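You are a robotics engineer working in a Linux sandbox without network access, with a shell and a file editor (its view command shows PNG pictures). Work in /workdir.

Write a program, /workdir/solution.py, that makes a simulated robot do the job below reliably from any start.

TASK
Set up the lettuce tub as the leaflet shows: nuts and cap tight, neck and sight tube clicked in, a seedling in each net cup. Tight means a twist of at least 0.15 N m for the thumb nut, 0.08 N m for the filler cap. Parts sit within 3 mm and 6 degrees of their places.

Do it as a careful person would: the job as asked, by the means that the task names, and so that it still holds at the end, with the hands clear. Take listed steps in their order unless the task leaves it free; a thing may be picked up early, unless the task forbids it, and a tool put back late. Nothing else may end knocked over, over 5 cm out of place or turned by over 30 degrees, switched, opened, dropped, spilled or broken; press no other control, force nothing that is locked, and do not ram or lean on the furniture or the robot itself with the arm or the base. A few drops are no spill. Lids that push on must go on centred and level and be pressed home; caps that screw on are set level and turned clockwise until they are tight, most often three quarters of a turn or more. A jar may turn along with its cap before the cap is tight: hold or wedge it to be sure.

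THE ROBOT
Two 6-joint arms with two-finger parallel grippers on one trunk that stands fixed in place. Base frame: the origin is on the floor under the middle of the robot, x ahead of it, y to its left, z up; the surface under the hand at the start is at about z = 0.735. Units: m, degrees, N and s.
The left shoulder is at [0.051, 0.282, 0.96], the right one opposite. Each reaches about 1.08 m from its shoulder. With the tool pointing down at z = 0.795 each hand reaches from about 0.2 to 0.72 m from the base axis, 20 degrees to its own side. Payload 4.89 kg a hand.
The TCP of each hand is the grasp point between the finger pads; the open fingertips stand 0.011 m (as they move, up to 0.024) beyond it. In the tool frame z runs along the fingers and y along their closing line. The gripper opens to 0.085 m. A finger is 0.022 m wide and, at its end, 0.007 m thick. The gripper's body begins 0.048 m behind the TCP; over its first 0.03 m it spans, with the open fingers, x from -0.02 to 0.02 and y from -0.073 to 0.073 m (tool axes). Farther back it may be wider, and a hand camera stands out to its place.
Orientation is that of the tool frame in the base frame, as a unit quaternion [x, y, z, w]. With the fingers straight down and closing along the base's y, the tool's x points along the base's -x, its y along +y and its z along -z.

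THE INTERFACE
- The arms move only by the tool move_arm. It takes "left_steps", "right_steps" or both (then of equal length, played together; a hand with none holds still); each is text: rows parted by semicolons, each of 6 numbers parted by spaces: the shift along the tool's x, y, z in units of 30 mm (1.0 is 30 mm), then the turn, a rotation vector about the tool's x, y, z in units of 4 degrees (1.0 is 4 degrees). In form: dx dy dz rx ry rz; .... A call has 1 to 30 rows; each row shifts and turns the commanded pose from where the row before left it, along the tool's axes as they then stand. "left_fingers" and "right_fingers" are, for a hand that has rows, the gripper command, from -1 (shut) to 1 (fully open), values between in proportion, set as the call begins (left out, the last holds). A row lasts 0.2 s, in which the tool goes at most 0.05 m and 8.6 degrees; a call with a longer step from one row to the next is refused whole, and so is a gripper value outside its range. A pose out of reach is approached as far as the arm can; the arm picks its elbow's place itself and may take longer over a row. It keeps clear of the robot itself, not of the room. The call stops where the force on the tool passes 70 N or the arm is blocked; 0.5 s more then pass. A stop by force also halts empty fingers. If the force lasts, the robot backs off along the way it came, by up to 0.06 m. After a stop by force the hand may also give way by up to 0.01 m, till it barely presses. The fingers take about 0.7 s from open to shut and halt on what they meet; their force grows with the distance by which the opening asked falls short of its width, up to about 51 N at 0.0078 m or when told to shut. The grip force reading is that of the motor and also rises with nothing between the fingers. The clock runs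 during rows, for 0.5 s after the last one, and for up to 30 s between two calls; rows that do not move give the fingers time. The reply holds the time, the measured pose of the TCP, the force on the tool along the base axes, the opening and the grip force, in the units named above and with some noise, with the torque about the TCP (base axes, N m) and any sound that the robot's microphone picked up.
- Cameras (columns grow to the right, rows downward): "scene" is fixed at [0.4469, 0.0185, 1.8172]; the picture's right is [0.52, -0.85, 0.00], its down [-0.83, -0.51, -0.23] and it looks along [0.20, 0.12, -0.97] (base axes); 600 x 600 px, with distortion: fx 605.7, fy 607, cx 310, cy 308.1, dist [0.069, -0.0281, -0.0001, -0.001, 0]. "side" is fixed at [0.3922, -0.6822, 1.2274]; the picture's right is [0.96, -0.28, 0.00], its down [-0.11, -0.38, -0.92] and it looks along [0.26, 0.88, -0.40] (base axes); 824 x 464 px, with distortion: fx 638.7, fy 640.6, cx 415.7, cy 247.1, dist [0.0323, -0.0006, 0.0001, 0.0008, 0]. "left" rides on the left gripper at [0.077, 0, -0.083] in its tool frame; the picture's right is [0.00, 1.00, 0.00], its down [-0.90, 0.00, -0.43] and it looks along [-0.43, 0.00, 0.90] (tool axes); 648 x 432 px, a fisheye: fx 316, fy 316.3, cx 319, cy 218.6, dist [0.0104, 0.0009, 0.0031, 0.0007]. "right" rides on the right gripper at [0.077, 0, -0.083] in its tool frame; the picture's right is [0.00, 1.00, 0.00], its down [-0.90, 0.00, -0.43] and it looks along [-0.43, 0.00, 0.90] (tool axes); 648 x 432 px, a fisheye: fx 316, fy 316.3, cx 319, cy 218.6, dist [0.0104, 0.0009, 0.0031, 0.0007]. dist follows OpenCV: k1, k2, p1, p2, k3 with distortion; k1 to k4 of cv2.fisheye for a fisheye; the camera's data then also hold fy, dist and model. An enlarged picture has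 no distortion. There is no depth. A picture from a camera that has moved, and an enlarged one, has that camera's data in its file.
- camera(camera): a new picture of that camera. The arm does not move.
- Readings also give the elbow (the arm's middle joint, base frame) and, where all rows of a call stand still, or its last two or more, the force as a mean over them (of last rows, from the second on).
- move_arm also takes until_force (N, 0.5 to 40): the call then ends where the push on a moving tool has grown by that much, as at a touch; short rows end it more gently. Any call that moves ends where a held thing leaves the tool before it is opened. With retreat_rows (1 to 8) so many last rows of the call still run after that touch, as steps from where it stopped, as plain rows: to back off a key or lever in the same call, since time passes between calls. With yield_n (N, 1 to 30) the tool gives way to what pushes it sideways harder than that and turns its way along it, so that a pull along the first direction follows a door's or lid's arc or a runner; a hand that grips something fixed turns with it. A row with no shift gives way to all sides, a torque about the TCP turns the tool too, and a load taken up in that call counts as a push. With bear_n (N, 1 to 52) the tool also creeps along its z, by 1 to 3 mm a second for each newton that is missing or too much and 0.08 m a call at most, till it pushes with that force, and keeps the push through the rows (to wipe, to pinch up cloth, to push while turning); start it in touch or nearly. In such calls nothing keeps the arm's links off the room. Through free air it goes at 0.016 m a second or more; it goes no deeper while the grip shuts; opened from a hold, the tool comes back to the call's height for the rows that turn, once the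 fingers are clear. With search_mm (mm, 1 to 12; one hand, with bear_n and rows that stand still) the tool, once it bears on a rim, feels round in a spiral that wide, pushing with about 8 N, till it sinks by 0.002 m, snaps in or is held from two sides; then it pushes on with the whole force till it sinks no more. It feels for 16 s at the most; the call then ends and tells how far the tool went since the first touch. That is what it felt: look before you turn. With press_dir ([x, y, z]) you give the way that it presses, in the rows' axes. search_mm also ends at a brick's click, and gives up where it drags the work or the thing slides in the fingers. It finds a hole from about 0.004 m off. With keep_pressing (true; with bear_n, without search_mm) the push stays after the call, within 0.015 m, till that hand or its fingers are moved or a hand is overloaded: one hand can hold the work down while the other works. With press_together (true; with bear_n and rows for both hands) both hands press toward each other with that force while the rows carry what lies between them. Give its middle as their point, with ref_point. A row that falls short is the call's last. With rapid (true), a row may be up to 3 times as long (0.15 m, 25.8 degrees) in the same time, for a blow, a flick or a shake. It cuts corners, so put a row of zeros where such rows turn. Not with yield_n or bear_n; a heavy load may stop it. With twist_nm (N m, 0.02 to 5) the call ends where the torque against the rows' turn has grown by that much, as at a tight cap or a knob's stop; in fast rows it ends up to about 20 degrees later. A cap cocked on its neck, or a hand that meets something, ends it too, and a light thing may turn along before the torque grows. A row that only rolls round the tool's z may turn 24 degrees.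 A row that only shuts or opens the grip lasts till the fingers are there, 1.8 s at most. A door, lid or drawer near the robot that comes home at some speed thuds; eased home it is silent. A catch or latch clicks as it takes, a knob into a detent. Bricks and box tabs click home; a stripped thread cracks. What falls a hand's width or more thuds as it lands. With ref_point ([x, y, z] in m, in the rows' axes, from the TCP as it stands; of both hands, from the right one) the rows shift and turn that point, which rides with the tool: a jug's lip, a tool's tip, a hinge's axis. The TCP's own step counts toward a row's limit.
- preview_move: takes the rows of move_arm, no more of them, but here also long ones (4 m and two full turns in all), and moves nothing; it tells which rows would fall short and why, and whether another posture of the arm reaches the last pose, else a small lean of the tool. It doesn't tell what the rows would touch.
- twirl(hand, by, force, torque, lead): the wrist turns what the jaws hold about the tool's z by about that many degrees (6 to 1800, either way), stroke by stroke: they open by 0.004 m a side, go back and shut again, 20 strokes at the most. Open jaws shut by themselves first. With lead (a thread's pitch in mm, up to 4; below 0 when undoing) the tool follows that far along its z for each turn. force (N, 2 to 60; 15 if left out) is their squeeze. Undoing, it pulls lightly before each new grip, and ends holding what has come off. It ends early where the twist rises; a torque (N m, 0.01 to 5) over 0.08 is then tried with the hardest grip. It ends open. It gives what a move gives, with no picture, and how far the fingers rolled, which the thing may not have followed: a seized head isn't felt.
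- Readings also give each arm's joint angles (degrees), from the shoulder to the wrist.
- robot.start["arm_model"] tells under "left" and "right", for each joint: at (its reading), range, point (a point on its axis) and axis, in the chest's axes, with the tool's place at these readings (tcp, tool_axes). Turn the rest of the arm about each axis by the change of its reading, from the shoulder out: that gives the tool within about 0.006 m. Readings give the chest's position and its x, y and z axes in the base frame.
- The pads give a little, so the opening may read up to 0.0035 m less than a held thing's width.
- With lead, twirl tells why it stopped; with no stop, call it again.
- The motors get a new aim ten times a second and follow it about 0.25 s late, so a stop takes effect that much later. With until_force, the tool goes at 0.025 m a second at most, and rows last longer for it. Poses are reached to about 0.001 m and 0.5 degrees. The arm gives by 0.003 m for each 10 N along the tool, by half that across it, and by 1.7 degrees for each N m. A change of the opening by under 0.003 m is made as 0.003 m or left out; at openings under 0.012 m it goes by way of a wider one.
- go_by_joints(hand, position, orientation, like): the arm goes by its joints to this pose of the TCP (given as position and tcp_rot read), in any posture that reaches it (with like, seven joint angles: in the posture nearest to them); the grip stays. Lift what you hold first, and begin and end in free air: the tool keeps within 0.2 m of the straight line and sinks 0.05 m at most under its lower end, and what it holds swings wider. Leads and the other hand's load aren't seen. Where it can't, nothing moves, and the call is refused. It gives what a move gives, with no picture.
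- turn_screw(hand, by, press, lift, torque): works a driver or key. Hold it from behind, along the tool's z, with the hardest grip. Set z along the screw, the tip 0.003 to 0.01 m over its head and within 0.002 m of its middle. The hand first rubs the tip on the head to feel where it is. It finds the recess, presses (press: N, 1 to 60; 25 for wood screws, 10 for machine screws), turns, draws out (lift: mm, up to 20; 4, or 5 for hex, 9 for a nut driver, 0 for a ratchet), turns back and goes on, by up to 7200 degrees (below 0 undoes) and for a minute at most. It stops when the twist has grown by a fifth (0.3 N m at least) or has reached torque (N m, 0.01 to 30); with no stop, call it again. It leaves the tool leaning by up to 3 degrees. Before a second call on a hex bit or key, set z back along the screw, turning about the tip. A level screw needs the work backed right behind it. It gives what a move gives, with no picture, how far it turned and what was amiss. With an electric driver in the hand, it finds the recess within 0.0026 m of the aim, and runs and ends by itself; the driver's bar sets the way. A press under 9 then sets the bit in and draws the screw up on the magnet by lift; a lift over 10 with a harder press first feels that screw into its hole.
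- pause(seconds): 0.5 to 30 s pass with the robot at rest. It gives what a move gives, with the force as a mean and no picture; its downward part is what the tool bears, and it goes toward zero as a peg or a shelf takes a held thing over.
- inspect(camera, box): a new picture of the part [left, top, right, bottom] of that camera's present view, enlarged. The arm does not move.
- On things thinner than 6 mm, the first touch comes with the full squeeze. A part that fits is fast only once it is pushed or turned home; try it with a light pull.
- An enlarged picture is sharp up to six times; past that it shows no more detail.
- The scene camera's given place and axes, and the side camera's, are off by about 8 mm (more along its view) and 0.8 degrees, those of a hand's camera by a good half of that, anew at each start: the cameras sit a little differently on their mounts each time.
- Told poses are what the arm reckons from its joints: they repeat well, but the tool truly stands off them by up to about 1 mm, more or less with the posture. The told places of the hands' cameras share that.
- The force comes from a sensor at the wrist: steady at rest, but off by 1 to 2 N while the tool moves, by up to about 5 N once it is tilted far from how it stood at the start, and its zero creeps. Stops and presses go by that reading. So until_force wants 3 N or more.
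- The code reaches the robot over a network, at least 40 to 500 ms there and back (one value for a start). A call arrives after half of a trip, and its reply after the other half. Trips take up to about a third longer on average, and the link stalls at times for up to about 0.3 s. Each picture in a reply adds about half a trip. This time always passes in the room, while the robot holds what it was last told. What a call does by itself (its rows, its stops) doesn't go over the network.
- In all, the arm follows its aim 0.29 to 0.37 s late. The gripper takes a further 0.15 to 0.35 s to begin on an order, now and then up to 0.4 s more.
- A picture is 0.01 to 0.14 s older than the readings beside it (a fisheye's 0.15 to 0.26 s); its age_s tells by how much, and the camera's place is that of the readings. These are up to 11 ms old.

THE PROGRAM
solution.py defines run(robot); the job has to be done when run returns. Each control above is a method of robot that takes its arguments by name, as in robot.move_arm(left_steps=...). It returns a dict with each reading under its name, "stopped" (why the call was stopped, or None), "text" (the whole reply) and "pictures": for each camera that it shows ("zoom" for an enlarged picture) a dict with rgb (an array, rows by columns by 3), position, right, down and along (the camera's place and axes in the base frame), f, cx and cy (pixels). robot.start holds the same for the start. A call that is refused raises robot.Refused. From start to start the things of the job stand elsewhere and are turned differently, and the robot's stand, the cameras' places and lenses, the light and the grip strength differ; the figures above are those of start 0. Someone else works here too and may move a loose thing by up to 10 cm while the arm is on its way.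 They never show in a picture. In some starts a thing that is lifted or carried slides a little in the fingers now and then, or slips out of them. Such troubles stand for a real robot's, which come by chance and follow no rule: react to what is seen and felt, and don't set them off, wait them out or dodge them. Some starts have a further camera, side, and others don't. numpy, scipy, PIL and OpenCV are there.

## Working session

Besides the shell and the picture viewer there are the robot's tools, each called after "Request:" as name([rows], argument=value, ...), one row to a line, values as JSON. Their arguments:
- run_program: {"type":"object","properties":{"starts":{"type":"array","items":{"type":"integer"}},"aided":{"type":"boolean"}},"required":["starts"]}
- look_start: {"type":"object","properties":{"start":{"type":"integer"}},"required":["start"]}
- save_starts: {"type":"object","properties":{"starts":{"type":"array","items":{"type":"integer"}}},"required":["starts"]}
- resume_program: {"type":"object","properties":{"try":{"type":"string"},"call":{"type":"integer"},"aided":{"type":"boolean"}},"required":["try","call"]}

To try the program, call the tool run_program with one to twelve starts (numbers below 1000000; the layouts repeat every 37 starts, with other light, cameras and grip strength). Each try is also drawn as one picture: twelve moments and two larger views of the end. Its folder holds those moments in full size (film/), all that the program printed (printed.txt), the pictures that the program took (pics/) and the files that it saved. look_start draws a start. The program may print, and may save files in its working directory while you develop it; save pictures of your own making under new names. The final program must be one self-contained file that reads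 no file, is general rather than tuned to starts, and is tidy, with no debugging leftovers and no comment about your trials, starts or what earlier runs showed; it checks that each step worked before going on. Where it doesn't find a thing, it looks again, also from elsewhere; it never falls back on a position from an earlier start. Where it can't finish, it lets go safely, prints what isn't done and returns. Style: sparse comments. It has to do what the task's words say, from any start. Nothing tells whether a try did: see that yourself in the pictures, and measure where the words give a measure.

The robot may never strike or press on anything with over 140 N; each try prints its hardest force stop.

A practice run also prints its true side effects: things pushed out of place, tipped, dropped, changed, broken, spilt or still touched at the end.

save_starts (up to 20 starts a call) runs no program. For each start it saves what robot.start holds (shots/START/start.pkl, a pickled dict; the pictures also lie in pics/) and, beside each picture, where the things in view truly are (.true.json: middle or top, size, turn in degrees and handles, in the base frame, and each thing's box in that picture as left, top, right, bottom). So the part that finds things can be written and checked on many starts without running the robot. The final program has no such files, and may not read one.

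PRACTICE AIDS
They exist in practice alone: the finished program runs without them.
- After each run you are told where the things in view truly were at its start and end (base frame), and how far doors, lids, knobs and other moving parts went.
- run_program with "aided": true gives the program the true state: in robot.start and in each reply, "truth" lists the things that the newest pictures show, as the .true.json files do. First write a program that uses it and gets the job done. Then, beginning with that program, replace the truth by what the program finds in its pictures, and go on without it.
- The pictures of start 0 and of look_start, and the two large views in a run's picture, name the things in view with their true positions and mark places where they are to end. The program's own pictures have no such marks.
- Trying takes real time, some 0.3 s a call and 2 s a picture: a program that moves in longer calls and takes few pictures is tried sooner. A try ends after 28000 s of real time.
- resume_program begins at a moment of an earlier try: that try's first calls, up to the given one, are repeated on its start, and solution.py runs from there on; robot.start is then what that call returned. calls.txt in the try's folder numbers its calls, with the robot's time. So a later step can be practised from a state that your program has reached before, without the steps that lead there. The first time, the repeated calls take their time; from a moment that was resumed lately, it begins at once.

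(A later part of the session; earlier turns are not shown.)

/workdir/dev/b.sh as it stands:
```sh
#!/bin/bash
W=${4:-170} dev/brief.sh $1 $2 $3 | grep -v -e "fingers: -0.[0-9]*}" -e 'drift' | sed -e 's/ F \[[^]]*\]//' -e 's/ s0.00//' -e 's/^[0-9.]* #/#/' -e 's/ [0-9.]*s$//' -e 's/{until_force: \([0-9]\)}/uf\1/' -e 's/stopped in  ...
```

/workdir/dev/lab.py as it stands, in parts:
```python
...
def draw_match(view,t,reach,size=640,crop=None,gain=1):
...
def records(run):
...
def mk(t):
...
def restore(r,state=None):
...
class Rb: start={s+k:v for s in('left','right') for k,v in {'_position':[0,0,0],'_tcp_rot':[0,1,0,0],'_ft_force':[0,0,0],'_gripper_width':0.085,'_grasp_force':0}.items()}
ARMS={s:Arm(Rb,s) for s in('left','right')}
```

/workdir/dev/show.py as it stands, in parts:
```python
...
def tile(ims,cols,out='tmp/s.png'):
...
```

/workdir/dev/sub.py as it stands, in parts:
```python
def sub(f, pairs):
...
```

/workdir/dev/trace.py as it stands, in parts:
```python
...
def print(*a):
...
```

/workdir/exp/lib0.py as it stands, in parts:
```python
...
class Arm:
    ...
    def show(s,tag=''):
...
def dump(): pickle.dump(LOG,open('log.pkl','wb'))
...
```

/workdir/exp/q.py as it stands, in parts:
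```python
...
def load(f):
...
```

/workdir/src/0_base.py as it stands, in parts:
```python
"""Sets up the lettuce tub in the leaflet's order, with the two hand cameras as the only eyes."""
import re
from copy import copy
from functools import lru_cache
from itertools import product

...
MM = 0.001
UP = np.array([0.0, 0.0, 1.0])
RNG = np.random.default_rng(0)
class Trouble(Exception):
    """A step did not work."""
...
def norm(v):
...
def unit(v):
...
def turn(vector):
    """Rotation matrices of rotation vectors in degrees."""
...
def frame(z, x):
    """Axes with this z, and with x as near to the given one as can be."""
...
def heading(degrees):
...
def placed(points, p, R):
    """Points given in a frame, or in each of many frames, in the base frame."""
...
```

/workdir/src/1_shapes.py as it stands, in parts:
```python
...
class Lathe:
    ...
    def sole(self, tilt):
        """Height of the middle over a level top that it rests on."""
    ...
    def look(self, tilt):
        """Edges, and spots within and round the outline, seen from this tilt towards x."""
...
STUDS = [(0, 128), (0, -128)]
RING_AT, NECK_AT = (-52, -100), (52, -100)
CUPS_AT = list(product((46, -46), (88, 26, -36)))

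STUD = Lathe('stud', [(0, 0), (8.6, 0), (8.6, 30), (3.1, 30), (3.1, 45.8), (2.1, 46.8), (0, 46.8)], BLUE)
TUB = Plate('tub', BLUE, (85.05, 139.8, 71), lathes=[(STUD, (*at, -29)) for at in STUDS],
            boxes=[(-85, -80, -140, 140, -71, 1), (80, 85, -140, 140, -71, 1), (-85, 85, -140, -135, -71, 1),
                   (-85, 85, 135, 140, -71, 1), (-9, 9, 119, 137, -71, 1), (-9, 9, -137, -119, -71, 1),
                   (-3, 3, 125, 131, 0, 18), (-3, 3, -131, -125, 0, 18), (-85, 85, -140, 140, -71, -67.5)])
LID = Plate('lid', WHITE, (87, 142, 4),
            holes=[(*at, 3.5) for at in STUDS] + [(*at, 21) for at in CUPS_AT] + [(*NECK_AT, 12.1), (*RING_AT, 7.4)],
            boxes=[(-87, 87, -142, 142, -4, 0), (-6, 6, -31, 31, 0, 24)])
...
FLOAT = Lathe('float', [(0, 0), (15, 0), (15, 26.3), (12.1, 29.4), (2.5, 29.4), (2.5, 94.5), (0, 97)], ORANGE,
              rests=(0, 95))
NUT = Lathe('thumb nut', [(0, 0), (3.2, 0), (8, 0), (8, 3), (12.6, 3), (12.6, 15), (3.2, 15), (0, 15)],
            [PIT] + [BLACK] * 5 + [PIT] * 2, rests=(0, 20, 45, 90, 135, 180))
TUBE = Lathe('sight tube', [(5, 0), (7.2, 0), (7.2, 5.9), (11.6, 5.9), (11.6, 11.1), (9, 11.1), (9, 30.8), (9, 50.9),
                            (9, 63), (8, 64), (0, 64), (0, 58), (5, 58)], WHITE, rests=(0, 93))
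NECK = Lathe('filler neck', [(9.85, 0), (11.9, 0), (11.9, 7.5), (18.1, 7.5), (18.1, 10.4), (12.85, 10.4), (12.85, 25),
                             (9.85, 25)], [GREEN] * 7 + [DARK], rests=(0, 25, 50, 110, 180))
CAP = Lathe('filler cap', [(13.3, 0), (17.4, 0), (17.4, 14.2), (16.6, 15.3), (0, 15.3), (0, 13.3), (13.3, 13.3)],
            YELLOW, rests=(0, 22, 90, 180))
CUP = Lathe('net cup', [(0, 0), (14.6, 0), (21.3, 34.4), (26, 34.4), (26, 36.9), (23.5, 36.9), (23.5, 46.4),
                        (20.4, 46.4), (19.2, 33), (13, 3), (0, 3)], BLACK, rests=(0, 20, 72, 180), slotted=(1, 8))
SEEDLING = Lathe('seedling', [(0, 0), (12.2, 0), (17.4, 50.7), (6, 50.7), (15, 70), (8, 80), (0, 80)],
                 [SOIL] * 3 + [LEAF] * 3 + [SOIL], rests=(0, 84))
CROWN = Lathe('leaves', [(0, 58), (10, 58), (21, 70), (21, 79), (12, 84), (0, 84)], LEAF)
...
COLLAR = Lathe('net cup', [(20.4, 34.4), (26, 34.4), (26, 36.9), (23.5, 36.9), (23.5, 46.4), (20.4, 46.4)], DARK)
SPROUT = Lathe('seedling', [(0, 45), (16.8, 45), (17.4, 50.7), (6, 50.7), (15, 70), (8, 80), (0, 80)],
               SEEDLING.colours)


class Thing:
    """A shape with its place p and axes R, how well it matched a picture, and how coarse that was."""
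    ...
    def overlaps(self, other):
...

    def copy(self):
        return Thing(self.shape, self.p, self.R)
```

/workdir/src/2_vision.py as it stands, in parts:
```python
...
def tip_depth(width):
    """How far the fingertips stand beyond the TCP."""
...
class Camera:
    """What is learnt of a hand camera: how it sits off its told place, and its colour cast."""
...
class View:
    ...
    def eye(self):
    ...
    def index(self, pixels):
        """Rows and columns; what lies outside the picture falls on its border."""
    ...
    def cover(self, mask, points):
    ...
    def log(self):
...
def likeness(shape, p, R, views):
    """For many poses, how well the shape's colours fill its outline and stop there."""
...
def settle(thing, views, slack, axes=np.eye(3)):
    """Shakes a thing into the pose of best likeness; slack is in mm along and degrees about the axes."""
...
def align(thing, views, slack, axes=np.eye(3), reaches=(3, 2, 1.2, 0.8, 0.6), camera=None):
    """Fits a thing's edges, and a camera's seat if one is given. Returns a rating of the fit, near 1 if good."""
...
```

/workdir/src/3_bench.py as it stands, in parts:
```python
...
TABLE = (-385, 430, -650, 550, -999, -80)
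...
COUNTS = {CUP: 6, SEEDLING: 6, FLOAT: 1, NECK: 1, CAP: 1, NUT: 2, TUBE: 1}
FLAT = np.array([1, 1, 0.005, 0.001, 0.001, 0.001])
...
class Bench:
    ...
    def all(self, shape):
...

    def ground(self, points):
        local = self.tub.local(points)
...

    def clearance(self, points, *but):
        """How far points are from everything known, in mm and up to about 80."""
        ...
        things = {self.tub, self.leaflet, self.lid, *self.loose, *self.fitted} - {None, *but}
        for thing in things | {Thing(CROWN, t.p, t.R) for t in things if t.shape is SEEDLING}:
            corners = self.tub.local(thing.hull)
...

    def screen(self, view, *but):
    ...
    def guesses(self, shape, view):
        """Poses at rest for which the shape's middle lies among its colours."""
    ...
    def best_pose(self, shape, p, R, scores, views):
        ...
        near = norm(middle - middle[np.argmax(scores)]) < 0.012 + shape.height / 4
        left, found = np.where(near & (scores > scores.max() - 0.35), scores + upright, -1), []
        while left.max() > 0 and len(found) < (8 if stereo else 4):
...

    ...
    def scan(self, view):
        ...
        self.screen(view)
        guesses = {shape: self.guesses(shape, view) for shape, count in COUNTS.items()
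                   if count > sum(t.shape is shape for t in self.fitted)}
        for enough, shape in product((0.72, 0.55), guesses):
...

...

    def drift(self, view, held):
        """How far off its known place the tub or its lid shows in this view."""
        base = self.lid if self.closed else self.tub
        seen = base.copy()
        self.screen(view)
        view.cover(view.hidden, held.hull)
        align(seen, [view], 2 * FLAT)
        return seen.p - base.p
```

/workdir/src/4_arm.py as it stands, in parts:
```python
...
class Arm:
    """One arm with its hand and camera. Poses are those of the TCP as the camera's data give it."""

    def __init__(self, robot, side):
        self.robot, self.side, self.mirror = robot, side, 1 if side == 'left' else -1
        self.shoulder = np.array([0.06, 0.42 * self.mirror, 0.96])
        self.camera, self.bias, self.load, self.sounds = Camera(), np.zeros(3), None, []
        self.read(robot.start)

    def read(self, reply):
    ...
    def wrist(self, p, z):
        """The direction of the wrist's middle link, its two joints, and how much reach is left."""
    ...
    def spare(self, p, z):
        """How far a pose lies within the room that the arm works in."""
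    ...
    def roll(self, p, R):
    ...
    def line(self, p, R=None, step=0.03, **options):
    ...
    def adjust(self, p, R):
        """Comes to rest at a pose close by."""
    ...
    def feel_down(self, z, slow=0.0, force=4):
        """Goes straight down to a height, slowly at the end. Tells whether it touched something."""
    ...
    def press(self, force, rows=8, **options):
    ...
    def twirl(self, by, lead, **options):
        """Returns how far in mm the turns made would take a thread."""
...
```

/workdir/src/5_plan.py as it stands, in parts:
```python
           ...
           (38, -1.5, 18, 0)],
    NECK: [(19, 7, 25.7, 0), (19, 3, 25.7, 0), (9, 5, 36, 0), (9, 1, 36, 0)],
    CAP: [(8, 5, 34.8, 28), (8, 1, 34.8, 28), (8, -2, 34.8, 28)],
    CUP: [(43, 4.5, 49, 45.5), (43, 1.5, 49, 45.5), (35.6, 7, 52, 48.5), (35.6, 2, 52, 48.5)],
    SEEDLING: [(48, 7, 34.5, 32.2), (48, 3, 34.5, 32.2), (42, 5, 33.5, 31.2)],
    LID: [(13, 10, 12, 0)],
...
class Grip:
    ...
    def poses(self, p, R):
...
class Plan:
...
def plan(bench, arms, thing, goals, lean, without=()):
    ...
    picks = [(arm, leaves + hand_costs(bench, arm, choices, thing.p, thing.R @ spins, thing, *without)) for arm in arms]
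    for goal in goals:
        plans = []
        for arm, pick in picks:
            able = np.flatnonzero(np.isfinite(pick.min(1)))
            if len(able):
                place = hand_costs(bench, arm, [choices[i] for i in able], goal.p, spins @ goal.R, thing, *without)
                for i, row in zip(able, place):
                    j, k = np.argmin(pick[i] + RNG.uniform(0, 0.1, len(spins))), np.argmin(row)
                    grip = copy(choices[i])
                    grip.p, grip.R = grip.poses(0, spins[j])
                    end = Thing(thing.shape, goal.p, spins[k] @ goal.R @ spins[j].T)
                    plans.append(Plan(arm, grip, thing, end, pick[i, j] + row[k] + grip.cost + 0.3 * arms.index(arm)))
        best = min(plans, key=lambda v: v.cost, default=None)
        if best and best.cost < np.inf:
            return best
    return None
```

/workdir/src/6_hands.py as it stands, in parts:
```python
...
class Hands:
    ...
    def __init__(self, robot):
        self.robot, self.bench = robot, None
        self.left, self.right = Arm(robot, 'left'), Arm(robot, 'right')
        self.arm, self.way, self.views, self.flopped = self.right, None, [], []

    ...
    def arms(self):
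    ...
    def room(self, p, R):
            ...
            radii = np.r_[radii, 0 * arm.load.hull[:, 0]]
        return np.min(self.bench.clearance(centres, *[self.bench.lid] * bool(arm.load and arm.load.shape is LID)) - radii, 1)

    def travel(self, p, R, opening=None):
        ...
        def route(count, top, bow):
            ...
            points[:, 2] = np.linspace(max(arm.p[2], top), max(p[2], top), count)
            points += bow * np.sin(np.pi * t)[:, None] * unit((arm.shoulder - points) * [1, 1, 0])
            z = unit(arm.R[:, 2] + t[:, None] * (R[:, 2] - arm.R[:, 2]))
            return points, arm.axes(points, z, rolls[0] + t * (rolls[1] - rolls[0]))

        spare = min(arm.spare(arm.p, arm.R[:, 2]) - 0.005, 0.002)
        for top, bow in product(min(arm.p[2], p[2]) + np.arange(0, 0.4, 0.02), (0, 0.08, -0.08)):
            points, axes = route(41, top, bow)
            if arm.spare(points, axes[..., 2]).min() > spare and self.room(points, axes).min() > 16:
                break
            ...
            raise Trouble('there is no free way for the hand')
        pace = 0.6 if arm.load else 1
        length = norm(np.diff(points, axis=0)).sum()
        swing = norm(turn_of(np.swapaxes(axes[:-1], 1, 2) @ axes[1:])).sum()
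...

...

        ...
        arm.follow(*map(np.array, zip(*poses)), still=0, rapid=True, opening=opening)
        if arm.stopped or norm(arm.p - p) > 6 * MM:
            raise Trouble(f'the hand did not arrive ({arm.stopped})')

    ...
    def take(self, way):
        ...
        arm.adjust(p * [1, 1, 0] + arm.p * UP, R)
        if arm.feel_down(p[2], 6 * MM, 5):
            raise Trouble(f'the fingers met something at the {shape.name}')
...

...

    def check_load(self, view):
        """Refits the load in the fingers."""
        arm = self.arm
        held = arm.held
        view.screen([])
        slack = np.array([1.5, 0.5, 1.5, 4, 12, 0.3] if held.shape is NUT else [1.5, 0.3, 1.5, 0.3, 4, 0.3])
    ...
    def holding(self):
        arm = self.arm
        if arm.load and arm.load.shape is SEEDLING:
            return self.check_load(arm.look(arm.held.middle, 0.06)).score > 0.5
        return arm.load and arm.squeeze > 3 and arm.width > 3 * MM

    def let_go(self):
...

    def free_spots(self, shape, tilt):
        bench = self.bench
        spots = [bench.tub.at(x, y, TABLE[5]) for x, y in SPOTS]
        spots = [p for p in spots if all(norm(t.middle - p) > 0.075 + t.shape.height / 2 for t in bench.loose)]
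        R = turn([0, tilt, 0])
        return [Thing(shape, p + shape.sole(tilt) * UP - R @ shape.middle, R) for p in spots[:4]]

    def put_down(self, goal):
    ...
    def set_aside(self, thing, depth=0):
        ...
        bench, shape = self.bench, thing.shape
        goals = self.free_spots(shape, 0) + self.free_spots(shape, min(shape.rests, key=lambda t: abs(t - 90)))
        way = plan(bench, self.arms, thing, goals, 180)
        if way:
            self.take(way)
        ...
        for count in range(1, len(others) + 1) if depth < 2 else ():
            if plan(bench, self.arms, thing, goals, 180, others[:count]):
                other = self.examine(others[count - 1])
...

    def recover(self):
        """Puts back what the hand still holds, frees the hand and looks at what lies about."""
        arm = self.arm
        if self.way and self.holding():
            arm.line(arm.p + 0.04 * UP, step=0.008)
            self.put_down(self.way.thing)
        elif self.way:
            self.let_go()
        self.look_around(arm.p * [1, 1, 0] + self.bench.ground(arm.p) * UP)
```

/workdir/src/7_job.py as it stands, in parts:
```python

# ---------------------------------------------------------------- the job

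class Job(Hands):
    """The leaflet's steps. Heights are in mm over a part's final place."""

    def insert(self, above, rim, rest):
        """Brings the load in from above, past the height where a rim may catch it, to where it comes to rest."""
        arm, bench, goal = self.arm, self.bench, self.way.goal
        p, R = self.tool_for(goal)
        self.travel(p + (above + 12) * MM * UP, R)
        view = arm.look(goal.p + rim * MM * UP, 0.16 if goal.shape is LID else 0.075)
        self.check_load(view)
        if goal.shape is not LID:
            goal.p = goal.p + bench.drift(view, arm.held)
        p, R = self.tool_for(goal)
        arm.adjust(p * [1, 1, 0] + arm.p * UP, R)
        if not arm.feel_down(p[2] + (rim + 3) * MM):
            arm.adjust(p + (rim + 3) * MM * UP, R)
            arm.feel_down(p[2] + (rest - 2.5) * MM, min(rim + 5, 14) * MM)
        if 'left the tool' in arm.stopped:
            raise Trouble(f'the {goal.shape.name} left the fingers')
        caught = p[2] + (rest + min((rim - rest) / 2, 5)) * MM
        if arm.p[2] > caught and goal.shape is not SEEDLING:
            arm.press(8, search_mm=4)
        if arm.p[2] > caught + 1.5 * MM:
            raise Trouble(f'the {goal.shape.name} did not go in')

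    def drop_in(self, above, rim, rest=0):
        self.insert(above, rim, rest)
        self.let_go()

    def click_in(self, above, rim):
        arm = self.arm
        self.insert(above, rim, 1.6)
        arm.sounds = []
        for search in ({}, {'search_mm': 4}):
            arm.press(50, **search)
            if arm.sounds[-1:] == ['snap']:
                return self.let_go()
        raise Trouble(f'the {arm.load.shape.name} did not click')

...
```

```bash
cd /workdir && cp -r src tmp/src_v19 && python3 - <<'E'
exec(open('dev/sub.py').read())
sub('0_base.py',[("import re\nfrom copy","import re\nfrom contextlib import suppress\nfrom copy"),("from itertools import product","from itertools import chain, product")])
sub('1_shapes.py',[("""               SEEDLING.colours)
""","""               SEEDLING.colours)
MARKS = {FLOAT: FLOAT, CUP: COLLAR, SEEDLING: SPROUT}
"""),
("""    def copy(self):
        return Thing(self.shape, self.p, self.R)""","""    def copy(self, shape=None):
        return Thing(shape or self.shape, self.p, self.R)""")])
sub('3_bench.py',[
("things | {Thing(CROWN, t.p, t.R) for t in things if t.shape is SEEDLING}","things | {t.copy(CROWN) for t in things if t.shape is SEEDLING}"),
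("scores + upright, -1), []","1 + scores + upright, -1), []"),
('''    def drift(self, view, held):
        """How far off its known place the tub or its lid shows in this view."""
        base = self.lid if self.closed else self.tub
        seen = base.copy()
        self.screen(view)
        view.cover(view.hidden, held.hull)
        align(seen, [view], 2 * FLAT)
        return seen.p - base.p
''','''    def drift(self, view, held, goal):
        """How far off its known place the tub, the lid or the cup under a goal shows in this view."""
        base = self.lid if self.closed else self.tub
        self.screen(view)
        if goal.shape is SEEDLING:
            base = min(self.placed(CUP), key=lambda t: norm(t.p - goal.p)).copy(COLLAR)
            view.screen(self.placed(SEEDLING) + [held.copy(CROWN)])
        view.cover(view.hidden, held.hull)
        seen = base.copy()
        align(seen, [view], 2 * FLAT)
        return seen.p - base.p

    def shows_in_place(self, goal, view):
        mark = goal.copy(MARKS[goal.shape])
        view.screen([t.copy(mark.shape) for t in self.placed(goal.shape) if t is not goal])
        settle(mark, [view], 1.5 * FLAT)
        return mark.score > 0.55 and norm(mark.p - goal.p) < 5 * MM
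'''.replace('self.placed','self.done')),
("""    def ground(self, points):""","""    def done(self, shape):
        return [t for t in self.fitted if t.shape is shape]

    def ground(self, points):"""),
("""        guesses = {shape: self.guesses(shape, view) for shape, count in COUNTS.items()
                   if count > sum(t.shape is shape for t in self.fitted)}""","""        guesses = {shape: self.guesses(shape, view) for shape, count in COUNTS.items() if count > len(self.done(shape))}"""),
])
sub('4_arm.py',[
("def __init__(self, robot, side):\n        self.robot, self.side, self.mirror = robot, side, 1 if side == 'left' else -1","def __init__(self, robot, side, sounds):\n        self.robot, self.side, self.mirror = robot, side, 1 if side == 'left' else -1"),
("Camera(), np.zeros(3), None, []","Camera(), np.zeros(3), None, sounds"),
])
sub('5_plan.py',[
("NECK: [(19, 7, 25.7, 0), (19, 3, 25.7, 0)","NECK: [(19, 5, 25.7, 0), (19, 2, 25.7, 0)"),
("SEEDLING: [(48, 7, 34.5, 32.2), (48, 3, 34.5, 32.2), (42, 5, 33.5, 31.2)]","SEEDLING: [(48, 7, 34.5, 31.8), (48, 3, 34.5, 31.8), (42, 5, 33.5, 31)]"),
("""    for goal in goals:
        plans = []
        for arm, pick in picks:
            able = np.flatnonzero(np.isfinite(pick.min(1)))
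            if len(able):
                place = hand_costs(bench, arm, [choices[i] for i in able], goal.p, spins @ goal.R, thing, *without)
                for i, row in zip(able, place):
                    j, k = np.argmin(pick[i] + RNG.uniform(0, 0.1, len(spins))), np.argmin(row)
                    grip = copy(choices[i])
                    grip.p, grip.R = grip.poses(0, spins[j])
                    end = Thing(thing.shape, goal.p, spins[k] @ goal.R @ spins[j].T)
                    plans.append(Plan(arm, grip, thing, end, pick[i, j] + row[k] + grip.cost + 0.3 * arms.index(arm)))
        best = min(plans, key=lambda v: v.cost, default=None)
        if best and best.cost < np.inf:
            return best
""","""    picks = [(arm, pick) for arm, pick in picks if pick.min() < np.inf]
    for goal in goals if picks else ():
        plans, ends = [], spins @ goal.R if goal.tilt < 1 else goal.R[None]
        for arm, pick in picks:
            able = np.flatnonzero(np.isfinite(pick.min(1)))
            place = hand_costs(bench, arm, [choices[i] for i in able], goal.p, ends, thing, *without)
            for i, row in zip(able, place):
                j, k = np.argmin(pick[i] + RNG.uniform(0, 0.1, len(spins))), np.argmin(row)
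                grip = copy(choices[i])
                grip.p, grip.R = grip.poses(0, spins[j])
                end = Thing(thing.shape, goal.p, ends[k] @ spins[j].T)
                plans.append(Plan(arm, grip, thing, end, pick[i, j] + row[k] + grip.cost + 0.3 * arms.index(arm)))
        best = min(plans, key=lambda v: v.cost)
        if best.cost < np.inf:
            return best
"""),
])
sub('6_hands.py',[
("""        self.robot, self.bench = robot, None
        self.left, self.right = Arm(robot, 'left'), Arm(robot, 'right')
""","""        self.bench, self.sounds = None, []
        self.left, self.right = Arm(robot, 'left', self.sounds), Arm(robot, 'right', self.sounds)
"""),
("""        return np.min(self.bench.clearance(centres, *[self.bench.lid] * bool(arm.load and arm.load.shape is LID)) - radii, 1)
""","""        carried = self.bench.lid if arm.load and arm.load.shape is LID else None
        return np.min(self.bench.clearance(centres, carried) - radii, 1)
"""),
("""            points += bow * np.sin(np.pi * t)[:, None] * unit((arm.shoulder - points) * [1, 1, 0])
            z = unit(arm.R[:, 2] + t[:, None] * (R[:, 2] - arm.R[:, 2]))
""","""            z = unit(arm.R[:, 2] + t[:, None] * (R[:, 2] - arm.R[:, 2]))
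            inward = bow * np.sin(np.pi * t) + np.clip(0.006 - 1.2 * arm.wrist(points, z)[2], 0, 0.03)
            points += inward[:, None] * unit((arm.shoulder - points) * [1, 1, 0])
"""),
("""        for top, bow in product(min(arm.p[2], p[2]) + np.arange(0, 0.4, 0.02), (0, 0.08, -0.08)):
            points, axes = route(41, top, bow)
            if arm.spare(points, axes[..., 2]).min() > spare and self.room(points, axes).min() > 16:""",
"""        for gap, top, bow in product((16, 7), min(arm.p[2], p[2]) + np.arange(0, 0.4, 0.02), (0, 0.08, -0.08)):
            points, axes = route(41, top, bow)
            if arm.spare(points, axes[..., 2]).min() > spare and self.room(points, axes).min() > gap:"""),
("        pace = 0.6 if arm.load else 1\n","        pace = (0.6 if arm.load else 1) * gap / 16\n"),
("""        if arm.stopped or norm(arm.p - p) > 6 * MM:
""","""        if not arm.stopped and 4 * MM < norm(arm.p - p) < 30 * MM:
            arm.line(p, R)
        if arm.stopped or norm(arm.p - p) > 12 * MM:
"""),
("""    def check_load(self, view):
        \"\"\"Refits the load in the fingers.\"\"\"
        arm = self.arm
        held = arm.held
""","""    def refit_load(self, view):
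        arm = self.arm
        held = arm.held
"""),
("""        if arm.load and arm.load.shape is SEEDLING:
            return self.check_load(arm.look(arm.held.middle, 0.06)).score > 0.5
        return arm.load and arm.squeeze > 3 and arm.width > 3 * MM
""","""        if arm.load.shape is SEEDLING:
            return self.refit_load(arm.look(arm.held.middle, 0.06)).score > 0.4
        return arm.squeeze > 3 and arm.width > 3 * MM
"""),
("""    def free_spots(self, shape, tilt):
        bench = self.bench
        spots = [bench.tub.at(x, y, TABLE[5]) for x, y in SPOTS]
        spots = [p for p in spots if all(norm(t.middle - p) > 0.075 + t.shape.height / 2 for t in bench.loose)]
        R = turn([0, tilt, 0])
        return [Thing(shape, p + shape.sole(tilt) * UP - R @ shape.middle, R) for p in spots[:4]]
""","""    def free_spots(self, thing):
        \"\"\"Poses for a thing on the bare table: standing, and then lying so that it can be stood up from there.\"\"\"
        bench, shape = self.bench, thing.shape
        spots = [bench.tub.at(x, y, TABLE[5]) for x, y in SPOTS]
        spots = [p for p in spots if all(norm(t.middle - p) > 0.075 + t.shape.height / 2 for t in bench.loose)][:5]
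        standing = [Thing(shape, p, np.eye(3)) for p in spots]
        yield from standing
        tilt = min(shape.rests, key=lambda t: abs(t - 90))
        for p in spots:
            lying = [Thing(shape, p + shape.sole(tilt) * UP - R @ shape.middle, R)
                     for R in turn(np.arange(0, 360, 30)[:, None] * UP) @ turn([0, tilt, 0])]
            ways = filter(None, [plan(bench, self.arms, t, standing, 180, [thing]) for t in lying])
            yield from [way.thing for way in sorted(ways, key=lambda way: way.cost)]
"""),
("""        self.check_load(arm.look(arm.held.middle, 0.06))
        arm.feel_down""","""        arm.feel_down"""),
("""        goals = self.free_spots(shape, 0) + self.free_spots(shape, min(shape.rests, key=lambda t: abs(t - 90)))
        way = plan(bench, self.arms, thing, goals, 180)
""","""        way = plan(bench, self.arms, thing, self.free_spots(thing), 180)
"""),
("if plan(bench, self.arms, thing, goals, 180, others[:count]):","if plan(bench, self.arms, thing, self.free_spots(thing), 180, others[:count]):"),
("""    def recover(self):
        \"\"\"Puts back what the hand still holds, frees the hand and looks at what lies about.\"\"\"
        arm = self.arm
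        if self.way and self.holding():
            arm.line(arm.p + 0.04 * UP, step=0.008)
            self.put_down(self.way.thing)
        elif self.way:
            self.let_go()
        self.look_around(arm.p * [1, 1, 0] + self.bench.ground(arm.p) * UP)
""","""    def free_hand(self):
        \"\"\"Puts back what the hand still holds.\"\"\"
        arm = self.arm
        if arm.load:
            arm.line(arm.p + 0.05 * UP, step=0.008)
        if arm.load and self.holding():
            self.put_down(self.way.thing)
        elif self.way:
            self.let_go()

    def recover(self):
        self.free_hand()
        self.look_around(self.arm.p * [1, 1, 0] + self.bench.ground(self.arm.p) * UP)

    def withdraw(self):
        with suppress(Trouble):
            self.free_hand()
        with suppress(Trouble):
            if self.arm.load:
                self.arm.feel_down(self.bench.ground(self.arm.p), force=3)
                self.let_go()
            self.park()
"""),
])
sub('0_base.py',[("import chain, product","import product")])
open('src/7_job.py','w').write('''

# ---------------------------------------------------------------- the job

class Job(Hands):
    """The leaflet's steps. Heights are in mm over a part's final place."""

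    @property
    def popped(self):
        return self.sounds[-1:] == ['pop']

    def insert(self, above, rim, rest=0):
        """Brings the load in from above, past the height where a rim may catch it, to where it comes to rest."""
        arm, goal, shape = self.arm, self.way.goal, self.way.goal.shape
        p, R = self.tool_for(goal)
        self.travel(p + (above + 12) * MM * UP, R)
        view = arm.look(goal.p + rim * MM * UP, 0.075)
        if shape not in (FLOAT, LID, TUBE):
            held = self.refit_load(view)
            if held.score < 0.3 or held.tilt > 12 and shape is not SEEDLING:
                raise Trouble(f'the {shape.name} sits badly in the fingers')
        if shape is not LID:
            goal.p = goal.p + self.bench.drift(view, arm.held, goal)
        p, R = self.tool_for(goal)
        arm.adjust(p * [1, 1, 0] + arm.p * UP, R)
        if not arm.feel_down(p[2] + (rim + 3) * MM):
            arm.adjust(p + (rim + 3) * MM * UP, R)
            arm.feel_down(p[2] + (rest - 2.5) * MM, min(rim + 5, 14) * MM)
        if 'left the tool' in arm.stopped:
            raise Trouble(f'the {shape.name} left the fingers')
        caught = p[2] + (rest + min((rim - rest) / 2, 5)) * MM
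        if arm.p[2] > caught and shape is not SEEDLING:
            arm.press(8, search_mm=4)
        if arm.p[2] > caught + 1.5 * MM or norm((arm.p - p)[:2]) > 5.5 * MM:
            raise Trouble(f'the {shape.name} did not go in')

    def drop_in(self, above, rim, rest=0):
        self.insert(above, rim, rest)
        self.let_go()

    def click_in(self, above, rim):
        self.insert(above, rim, 1.6)
        self.sounds.clear()
        for search in ({}, {'search_mm': 4}):
            self.arm.press(50, **search)
            if self.sounds[-1:] == ['snap']:
                return self.let_go()
        raise Trouble(f'the {self.arm.load.shape.name} did not click')

    def press_on(self, part):
        """Presses on a part's top with shut fingers."""
        arm = self.arm
        p = part.p + (part.shape.height + tip_depth(0)) * UP
        self.travel(p + 0.025 * UP, arm.axes(p, -UP, arm.roll(arm.p, arm.R)), 0)
        arm.feel_down(p[2] - 3 * MM, 9 * MM)
        arm.press(50)
        arm.line(p + 0.025 * UP)

    def centre_on(self, part):
        """Brings the open fingers round a part on its thread, after pressing home the neck if that popped out."""
        arm, grip = self.arm, self.way.grip
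        p = part.p + grip.p[2] * UP
        if self.popped:
            arm.grip(grip.opening)
            arm.line(p + 0.04 * UP, step=0.01)
            self.press_on(part)
            arm.grip(grip.opening)
            arm.feel_down(p[2])
        if norm((p - arm.p)[:2]) > 2 * MM:
            arm.grip(grip.opening)
            arm.adjust(p, arm.R)

    def screw_on(self, rim, pitch, torque):
        arm, goal, gone = self.arm, self.way.goal, 0
        self.sounds.clear()
        self.insert(rim, rim, THREAD)
        for _ in range(8):
            self.centre_on(Thing(goal.shape, goal.p + max(THREAD - gone, 0) * MM * UP, goal.R))
            gone += arm.twirl(1800, pitch, torque=torque)
            if not self.popped and (arm.stopped or gone > 2 * THREAD):
                break
        if 'torque asked' in arm.stopped and gone > 0.75 * THREAD and not self.popped:
            return self.let_go()
        for _ in range(4):
            arm.twirl(-1800, -pitch)
            if arm.stopped:
                break
        arm.grip(self.way.grip.ask)
        raise Trouble(f'the {goal.shape.name} did not run down its thread')

    def steps(self):
        """Each part, its place, how far the fingers may lean on it, and how it is fitted."""
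        yield FLOAT, (*RING_AT, -67.5), 10, lambda: self.drop_in(10, 10)
        yield LID, (0, 0, 5), 0, lambda: self.drop_in(29, 17)
        for at in STUDS:
            yield NUT, (*at, -0.2), 0, lambda: self.screw_on(13, 1, 0.25)
        yield TUBE, (*RING_AT, -5.9), 0, lambda: self.click_in(30.5, 5.9)
        yield NECK, (*NECK_AT, -7.5), 0, lambda: self.click_in(7.5, 7.5)
        yield CAP, (*NECK_AT, 6.8), 0, lambda: self.screw_on(10.7, 2, 0.13)
        for at in CUPS_AT:
            yield CUP, (*at, -34.4), 20, lambda: self.drop_in(34.4, 34.4)
        for at in CUPS_AT:
            yield SEEDLING, (*at, -27), 20, lambda: self.drop_in(39, 39, 2.5)

    def in_place(self, goal):
        """Whether a part that is only set in shows in its place, from here or from either side."""
        if self.bench.shows_in_place(goal, self.arm.look(goal.middle, 0.06)):
            return True
        self.turn_to(goal.middle)
        return any(self.bench.shows_in_place(goal, self.view(goal.middle, 0.06, 0.17, roll)) for roll in (70, -70))

    def fit(self, shape, at, lean, method):
        bench = self.bench
        base = bench.lid if bench.closed else bench.tub
        goal = Thing(shape, base.at(*at), base.R)
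        for attempt in range(8):
            try:
                if attempt:
                    self.recover()
                    if shape in MARKS and self.in_place(goal):
                        break
                self.fetch(goal, lean)
                method()
                if shape not in MARKS or self.in_place(goal):
                    break
                raise Trouble(f'the {shape.name} does not show in its place')
            except (Trouble, ValueError) as trouble:
                print(f'Trying again: {trouble}.')
        else:
            raise Trouble(f'the {shape.name} could not be fitted')
        if shape is LID:
            self.check_lid(goal)
        bench.loose = [t for t in bench.loose if not t.overlaps(goal)]
        bench.fitted.append(goal)

    def check_lid(self, goal):
        self.bench.lid = goal
        views = [self.view(goal.p, 0.16, 0.16, roll) for roll in (60, -60)]
        if align(goal, views, 2 * FLAT + [0, 0, 0, 0, 0, 1]) < 0.2:
            raise Trouble('the lid does not lie on the tub')

    def review(self):
        """Makes good what has been disturbed since it was fitted."""
        bench = self.bench
        self.turn_to(bench.lid.p)
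        self.view(bench.lid.p, 0.16, 0.2)
        lost = [t for t in bench.done(SEEDLING) if not self.in_place(t)]
        bench.fitted = [t for t in bench.fitted if t not in lost]
        for shape, at, *rest in self.steps():
            if shape is SEEDLING and any(norm(t.p - bench.lid.at(*at)) < MM for t in lost):
                self.fit(shape, at, *rest)
        for part in bench.done(CAP) + bench.done(TUBE):
            if self.popped:
                self.turn_to(part.p)
                self.press_on(part)
        if self.popped:
            raise Trouble('the neck or the sight tube has popped out')

    def assemble(self):
        for attempt in range(3):
            with suppress(*[Trouble] * (attempt < 2)):
                self.survey()
                break
        for step in self.steps():
            self.fit(*step)
        self.review()


def run(robot):
    job = Job(robot)
    try:
        job.assemble()
    except Trouble as trouble:
        left = [shape.name for shape, *_ in job.steps()][len(job.bench.fitted) if job.bench else 0:]
        print(f'Stopped: {trouble}. Not fitted: {", ".join(left) or "nothing"}.')
    job.withdraw()
''')
sub('1_shapes.py',[("CUPS_AT = list(product((46, -46), (88, 26, -36)))\n","CUPS_AT = list(product((46, -46), (88, 26, -36)))\nTHREAD = 6  # mm that a nut or the cap runs down\n")])
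E
f(){ sed -e 's/^ *//' -e "s/'//g" -e 's/  */ /g' -e 's/stopped in row [0-9]* ([a-z]* hand)://' -e 's/{by.*} //' -e 's/ F \[[^]]*\]//' | cut -c1-130; }; for s in 019_start{0,7}; do echo == $s; grep -B1 "'lead': 1" runs/$s/log.txt | f ; done; grep -h "'lead': 1" runs/01[89]*/log.txt | grep -o 'g[0-9.]* .*fingers rolled' | cut -d' ' -f2- | sort | uniq -c; grep -h 'align lid' runs/01[89]*/log.txt | awk '{print $NF}' | sort | tr '\n' ' '
```

```text
== 019_start0
#104 move l 12 {until_force: 4} [ -0.8 128.1 38.1] w24.3 g51.3  the force on the tool changed by as much as 
#105 twir l 1 [ -1.1 128.6 35.3] w36.7 g0.0 fingers rolled: 861.0 strokes: 7
#106 twir l 1 [ -2.2 127.2 32.8] w35.6 g0.1 fingers rolled: 900.0 strokes: 6
#107 twir l 1 [ -1.5 128.3 32.4] w35.9 g0.1 the twist at the wrist rose to the torque asked for fingers rolled: 406.0 strokes: 5
--
#217 move l 8 {bear_n: 8, search_mm: 4} [ 0.3 -128.9 39.2] w25.7 g51.5  it sank and bears again, or is held from two the left tool
#218 twir l 1 [ 0.4 -129. 36.4] w38.3 g0.1 fingers rolled: 1050.0 strokes: 7
#219 twir l 1 [ 0.5 -127.4 35.4] w38.1 g0.0 fingers rolled: 900.0 strokes: 6
#220 twir l 1 [ 0.1 -127.2 35.5] w35.9 g0.0 the twist at the wrist rose to the torque asked for fingers rolled: 201.0 strokes: 4
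== 019_start7
#115 move l 12 {until_force: 4} [ -0.7 128.3 38.6] w25.7 g49.9  the force on the tool changed by as much as 
#116 twir l 1 [ -1.1 127.8 36.4] w37.9 g0.1 fingers rolled: 1060.0 strokes: 7
#117 twir l 1 [ -0.6 127.5 33. ] w37.7 g0.0 fingers rolled: 900.0 strokes: 6
#118 twir l 1 [ 0.6 127.1 31.9] w35.5 g0.2 the twist at the wrist rose to the torque asked for fingers rolled: 241.0 strokes: 4
--
#139 move l 8 {bear_n: 8, search_mm: 4} [ -2.3 -129.2 39.1] w25.2 g49.9  it sank and bears again, or is held from two the left too
#140 twir l 1 [ -2.6 -128.7 36.9] w37.9 g0.0 fingers rolled: 1050.0 strokes: 7
#141 twir l 1 [ -1.9 -128.5 35.5] w36.0 g0.1 fingers rolled: 900.0 strokes: 6
#142 twir l 1 [ -1.2 -128.3 35. ] w36.0 g0.0 the twist at the wrist rose to the torque asked for fingers rolled: 241.0 strokes: 4
     46  fingers rolled
      1 the grip shut on nothing fingers rolled
      5 the jaws are shut, and hold nothing fingers rolled
     23 the twist at the wrist rose to the torque asked for fingers rolled
0.06 0.09 0.14 0.16 0.21 0.21 0.24 0.24 0.25 0.27 0.28 0.32 0.36 0.37 0.40 0.42 0.44 0.52 0.56 0.57 0.59 0.62 0.62 0.69 0.70 0.73 0.75 0.75 0.76 0.76 0.82 0.85 0.85 0.90 0.98 1.03 
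```

```bash
cd /workdir && for r in runs/01[89]*; do grep -h 'align lid' $r/log.txt | awk '{printf "%s:%s ", $2,$NF}'; echo; done
```

```text
#38:0.52 #66:0.98 #85:0.37 
#38:0.40 #68:0.69 #89:0.21 
#38:0.09 #65:0.59 #89:0.25 
#38:0.85 #64:0.82 #86:0.36 
#38:0.75 #62:0.90 #83:0.32 
#38:0.44 #62:0.85 #79:0.28 
#38:0.62 #61:0.76 #84:0.16 
#38:0.42 #63:1.03 #86:0.56 
#38:0.70 #85:0.73 #103:0.06 
#38:0.27 #63:0.75 #83:0.24 
#38:0.21 #65:0.57 #88:0.14 
#38:0.62 #61:0.76 #85:0.24 
```

```bash
cd /workdir && sed -i "s/ARMS={s:Arm(Rb,s)/ARMS={s:Arm(Rb,s,[])/" dev/lab.py && cat > dev/t_tmp.py <<'E'
exec(open('dev/show.py').read().split("if __name__")[0])
import glob,os
if not os.path.exists('tmp/lids.pkl'):
    L=[]
    for run in sorted(glob.glob('runs/01[89]*')):
        R=records(run[5:]); n=min(n for n in R if R[n]['state']['bench'] and any(t[0]=='lid' for t in R[n]['state']['bench']['fitted']))
        L.append((run[5:],R[n-2],R[n-1]))
    pickle.dump(L,open('tmp/lids.pkl','wb'))
ims=[]
for run,a,b in pickle.load(open('tmp/lids.pkl','rb')):
    (v1,B),(v2,_)=restore(a),restore(b); out=[]
    for sl in (2*FLAT+[0,0,0,0,0,1],np.array([2,2,2,.001,.001,1]),np.array([2,2,2,1,1,1])):
        t=B.lid.copy(); r=align(t,[v1,v2],sl); out.append('%.2f %s t%.1f'%(r,(t.p-B.lid.p)/MM,t.tilt))
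    T=[u for u in v1.truth if 'lid' in u['name']][0]
    print(run,'tub z %.4f'%B.tub.p[2],*out,'lik %.2f'%likeness(LID,t.p[None],t.R[None],[v1,v2])[0],T['centre'][2])
    if run in('019_start6','019_start8'): ims.append(draw_match(v1,t,1.2,640,gain=4))
tile(ims,2)
E
python3 dev/t_tmp.py
```

```text
018_start4 tub z 0.8149 0.37 [ 0.74 -0.19  0.  ] t0.0 0.77 [ 0.32 -0.15  1.07] t0.0 0.80 [ 0.5  -0.07  1.34] t0.5 lik 0.98 0.83
019_start0 tub z 0.8147 0.21 [0.42 0.41 0.  ] t0.0 0.65 [-0.4   0.22  1.55] t0.0 0.68 [-0.15  0.33  1.92] t0.5 lik 0.99 0.83
019_start1 tub z 0.8155 0.25 [ 1.72 -0.44  0.  ] t0.0 0.60 [ 0.84 -0.    1.66] t0.0 0.60 [ 1.   -0.14  1.74] t0.3 lik 0.98 0.83
019_start10 tub z 0.8155 0.35 [1.06 1.14 0.  ] t0.0 0.64 [0.49 1.26 1.23] t0.0 0.70 [0.72 1.44 1.56] t0.5 lik 0.97 0.83
019_start11 tub z 0.8152 0.32 [0.43 1.23 0.  ] t0.0 0.56 [0.03 1.04 1.09] t0.0 0.55 [0.18 1.45 1.28] t0.4 lik 0.98 0.83
019_start2 tub z 0.8156 0.28 [ 0.72 -0.13  0.  ] t0.0 0.64 [0.54 0.31 1.44] t0.0 0.63 [0.55 0.29 1.46] t0.1 lik 0.98 0.83
019_start3 tub z 0.8154 0.16 [2.15 0.86 0.  ] t0.0 0.64 [1.09 0.94 1.91] t0.0 0.65 [1.4  1.15 2.39] t0.7 lik 0.98 0.83
019_start5 tub z 0.8151 0.55 [0.53 0.29 0.  ] t0.0 0.86 [0.4  0.46 0.86] t0.0 0.88 [0.35 0.36 0.81] t0.2 lik 0.99 0.83
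019_start6 tub z 0.8143 0.05 [ 1.39 -0.26  0.  ] t0.0 0.60 [ 0.31 -0.42  2.18] t0.0 0.58 [ 0.57 -0.29  2.48] t0.5 lik 0.98 0.83
019_start7 tub z 0.8142 0.25 [0.92 0.15 0.  ] t0.0 0.55 [ 0.26 -0.11  1.52] t0.0 0.58 [0.42 0.36 1.66] t0.4 lik 0.99 0.83
019_start8 tub z 0.8157 0.14 [ 1.82 -0.25  0.  ] t0.0 0.49 [0.73 0.09 2.14] t0.0 0.53 [ 1.11 -0.02  2.59] t0.8 lik 0.98 0.83
019_start9 tub z 0.8141 0.24 [0.67 0.16 0.  ] t0.0 0.61 [0.18 0.31 1.14] t0.0 0.62 [0.41 0.41 1.39] t0.5 lik 0.98 0.83
```

```bash
cd /workdir && cat > dev/t_depth.py <<'E'
exec(open('dev/show.py').read().split("if __name__")[0])
import glob,os
if not os.path.exists('tmp/ups.pkl'):
    L=[]
    for run in sorted(glob.glob('runs/01[89]*')):
        R=records(run[5:]); cnt={}
        for l in open(run+'/log.txt'):
            m=re.search(r'-> (lid|cup|float|nut|seedling)@\[([^\]]*)\] t[01] s[\d.]+ \[(\d+), (\d+)\]',l)
            if m and 'examine' in l:
                cnt[m[1]]=cnt.get(m[1],0)+1
                if cnt[m[1]]<=3: L.append((run[5:],m[1],np.array(m[2].split(),float),[R[int(m[3])],R[int(m[4])],R[int(m[4])+1]]))
    pickle.dump(L,open('tmp/ups.pkl','wb'))
N={'lid':(LID,'holed tub lid',10),'cup':(CUP,'net cup',23.2),'float':(FLOAT,'level float',48.5),'nut':(NUT,'thumb nut',7.5),'seedling':(SEEDLING,'lettuce seedling',42)}
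D={}
for run,name,at,rs in pickle.load(open('tmp/ups.pkl','rb')):
    (v1,_),(v2,_),(v3,B)=map(restore,rs); S,tn,h=N[name]; t=min(B.all(S),key=lambda t:norm(t.p-B.tub.at(*at))); 
    T=min([u for u in v2.truth if u['name']==tn],key=lambda u:norm(u['centre']-t.p),default=None)
    if not T or T['tilt']>1: continue
    for v in (v1,v2,v3): B.screen(v,t)
    q=t.copy(); align(q,[v1,v2],np.array([3,3,3,.001,.001,.5])); c=np.array(T['centre'])-(1.2*MM*heading(T['yaw']) if S is SEEDLING else 0)
    w=t.copy(); w.p=w.p*[1,1,0]+(c[2]-h*MM)*UP; align(w,[v3],2*FLAT); R0=frame(-UP,v3.tool_R[:,0])
    D.setdefault(name,[]).append(np.r_[(q.p+h*MM*UP-c)/MM,((w.p-c)@R0/MM)[:2],(t.p+h*MM*UP-c)[2]/MM])
for k,a in D.items(): a=np.array(a); print(k,len(a),'stereo-truth xyz, confirm-truth tool xy, used z',np.median(a,0),'sd',a.std(0))
E
python3 dev/t_depth.py
```

```text
float 12 stereo-truth xyz, confirm-truth tool xy, used z [-0.03  0.01  1.61 -0.52 -0.18  0.64] sd [0.71 0.5  0.44 0.66 0.57 0.54]
lid 12 stereo-truth xyz, confirm-truth tool xy, used z [ 0.56 -0.24  1.95 -0.77  0.22  1.97] sd [0.7  0.72 0.63 0.77 0.65 0.66]
nut 25 stereo-truth xyz, confirm-truth tool xy, used z [ 0.57 -0.24  1.1  -1.05  0.06  0.69] sd [0.83 0.57 0.86 0.9  0.67 0.53]
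cup 25 stereo-truth xyz, confirm-truth tool xy, used z [ 0.6  -0.2  -0.53 -0.74  0.32  0.08] sd [0.72 0.52 0.84 0.93 0.47 0.55]
seedling 24 stereo-truth xyz, confirm-truth tool xy, used z [ 0.19 -0.01  2.03 -1.05  0.09 -0.21] sd [0.74 0.61 1.68 0.83 0.71 1.83]
```

```bash
cd /workdir && cat > dev/t_recal.py <<'E'
exec(open('dev/show.py').read().split("if __name__")[0])
import glob,os
if not os.path.exists('tmp/cals.pkl'):
    C={}
    for run in sorted(glob.glob('runs/01[89]*')):
        R=records(run[5:]); C[run[5:]]={'left':[R[n] for n in range(2,7)],'right':[R[n] for n in range(10,15)],'after':R[16]['state']}
    pickle.dump(C,open('tmp/cals.pkl','wb'))
C=pickle.load(open('tmp/cals.pkl','rb')); U=pickle.load(open('tmp/ups.pkl','rb'))
N={'lid':(LID,'holed tub lid',10),'cup':(CUP,'net cup',23.2),'float':(FLOAT,'level float',48.5),'nut':(NUT,'thumb nut',7.5),'seedling':(SEEDLING,'lettuce seedling',42)}
rim0=TUB.rim.copy(); variants=[eval(a) for a in sys.argv[1:]]; D={}; Z={}
for run in C:
    cams={}
    for side in('left','right'):
        vs=[restore(r)[0] for r in C[run][side]]
        for var in variants:
            dx,dy,dz=var; TUB.rim=rim0+TUB.outward*[dx,dy,0]*MM+dz*MM*UP
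            cam=Camera(); cam.shift,cam.twist=C[run]['after']['cams'][side][:2]; tub=mk(C[run]['after']['bench']['tub'])
            for v in vs: v.camera=cam
            r=align(tub,vs,np.array([20,20,1,.001,.001,5]),reaches=(2.5,1.4,1.2,1.2),camera=cam); cams[side,var]=cam; Z.setdefault(var,[]).append([tub.p[2]/MM,r])
    for _,name,at,rs in [u for u in U if u[0]==run]:
        (v1,_),(v2,_),(v3,B)=map(restore,rs); S,tn,h=N[name]; t=min(B.all(S),key=lambda t:norm(t.p-B.tub.at(*at)))
        T=min([u for u in v2.truth if u['name']==tn],key=lambda u:norm(u['centre']-t.p),default=None)
        if not T or T['tilt']>1: continue
        for v in (v1,v2,v3): B.screen(v,t)
        c=np.array(T['centre'])-(1.2*MM*heading(T['yaw']) if S is SEEDLING else 0)
        for var in variants:
            for v,r in zip((v1,v2,v3),rs): v.camera=cams[r['side'],var]
            q=t.copy(); align(q,[v1,v2],np.array([3,3,3,.001,.001,.5]))
            w=t.copy(); w.p=w.p*[1,1,0]+(c[2]-h*MM)*UP; align(w,[v3],2*FLAT); R0=frame(-UP,v3.tool_R[:,0])
            D.setdefault(var,{}).setdefault(name,[]).append(np.r_[(q.p+h*MM*UP-c)[2]/MM,((w.p-c)@R0/MM)[:2]])
for var in variants:
    print(var,'tub z, rating',np.mean(Z[var],0),np.std(Z[var],0))
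    print('   ',*['%s %s'%(k,np.median(a,0)[:2].round(1)) for k,a in D[var].items()],'sd',np.mean([np.std(a,0) for a in D[var].values()],0))
E
time python3 dev/t_recal.py "0,0,0" "0,0,-1.5" "0.5,0.5,0" " -0.5,-0.5,0" " -0.5,0,0" "0,-0.5,0"
```

```text
(0, 0, 0) tub z, rating [815.06   1.66] [0.49 0.18]
    float [ 1.6 -0.5] lid [ 2.  -0.8] nut [ 1.1 -1.1] cup [-0.6 -0.7] seedling [ 2.1 -1. ] sd [0.89 0.81 0.61]
(0, 0, -1.5) tub z, rating [816.35   1.52] [0.46 0.15]
    float [ 1.8 -0.5] lid [ 1.9 -0.7] nut [ 1.1 -0.9] cup [-0.7 -0.8] seedling [ 2.1 -1. ] sd [0.86 0.79 0.61]
(0.5, 0.5, 0) tub z, rating [814.9    1.53] [0.56 0.15]
    float [ 1.7 -0.6] lid [ 2.8 -0.4] nut [ 1.3 -1.2] cup [-0.4 -0.8] seedling [ 1.5 -0.9] sd [0.97 0.88 0.61]
(-0.5, -0.5, 0) tub z, rating [815.26   1.51] [0.5  0.15]
    float [ 1.7 -0.4] lid [ 1.2 -0.9] nut [ 0.8 -0.8] cup [-0.9 -0.6] seedling [ 2.2 -1. ] sd [0.91 0.83 0.64]
(-0.5, 0, 0) tub z, rating [815.35   1.45] [0.52 0.2 ]
    float [ 1.5 -0.6] lid [ 1.6 -0.9] nut [ 1.3 -1. ] cup [-0.8 -1. ] seedling [ 2.2 -1.2] sd [1.01 0.85 0.67]
(0, -0.5, 0) tub z, rating [815.03   1.6 ] [0.57 0.13]
    float [ 1.5 -0.5] lid [ 1.5 -0.7] nut [ 0.7 -0.6] cup [-0.9 -0.5] seedling [ 1.7 -0.8] sd [0.92 0.8  0.64]
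real	0m59.188s
user	0m56.066s
sys	0m1.206s
```

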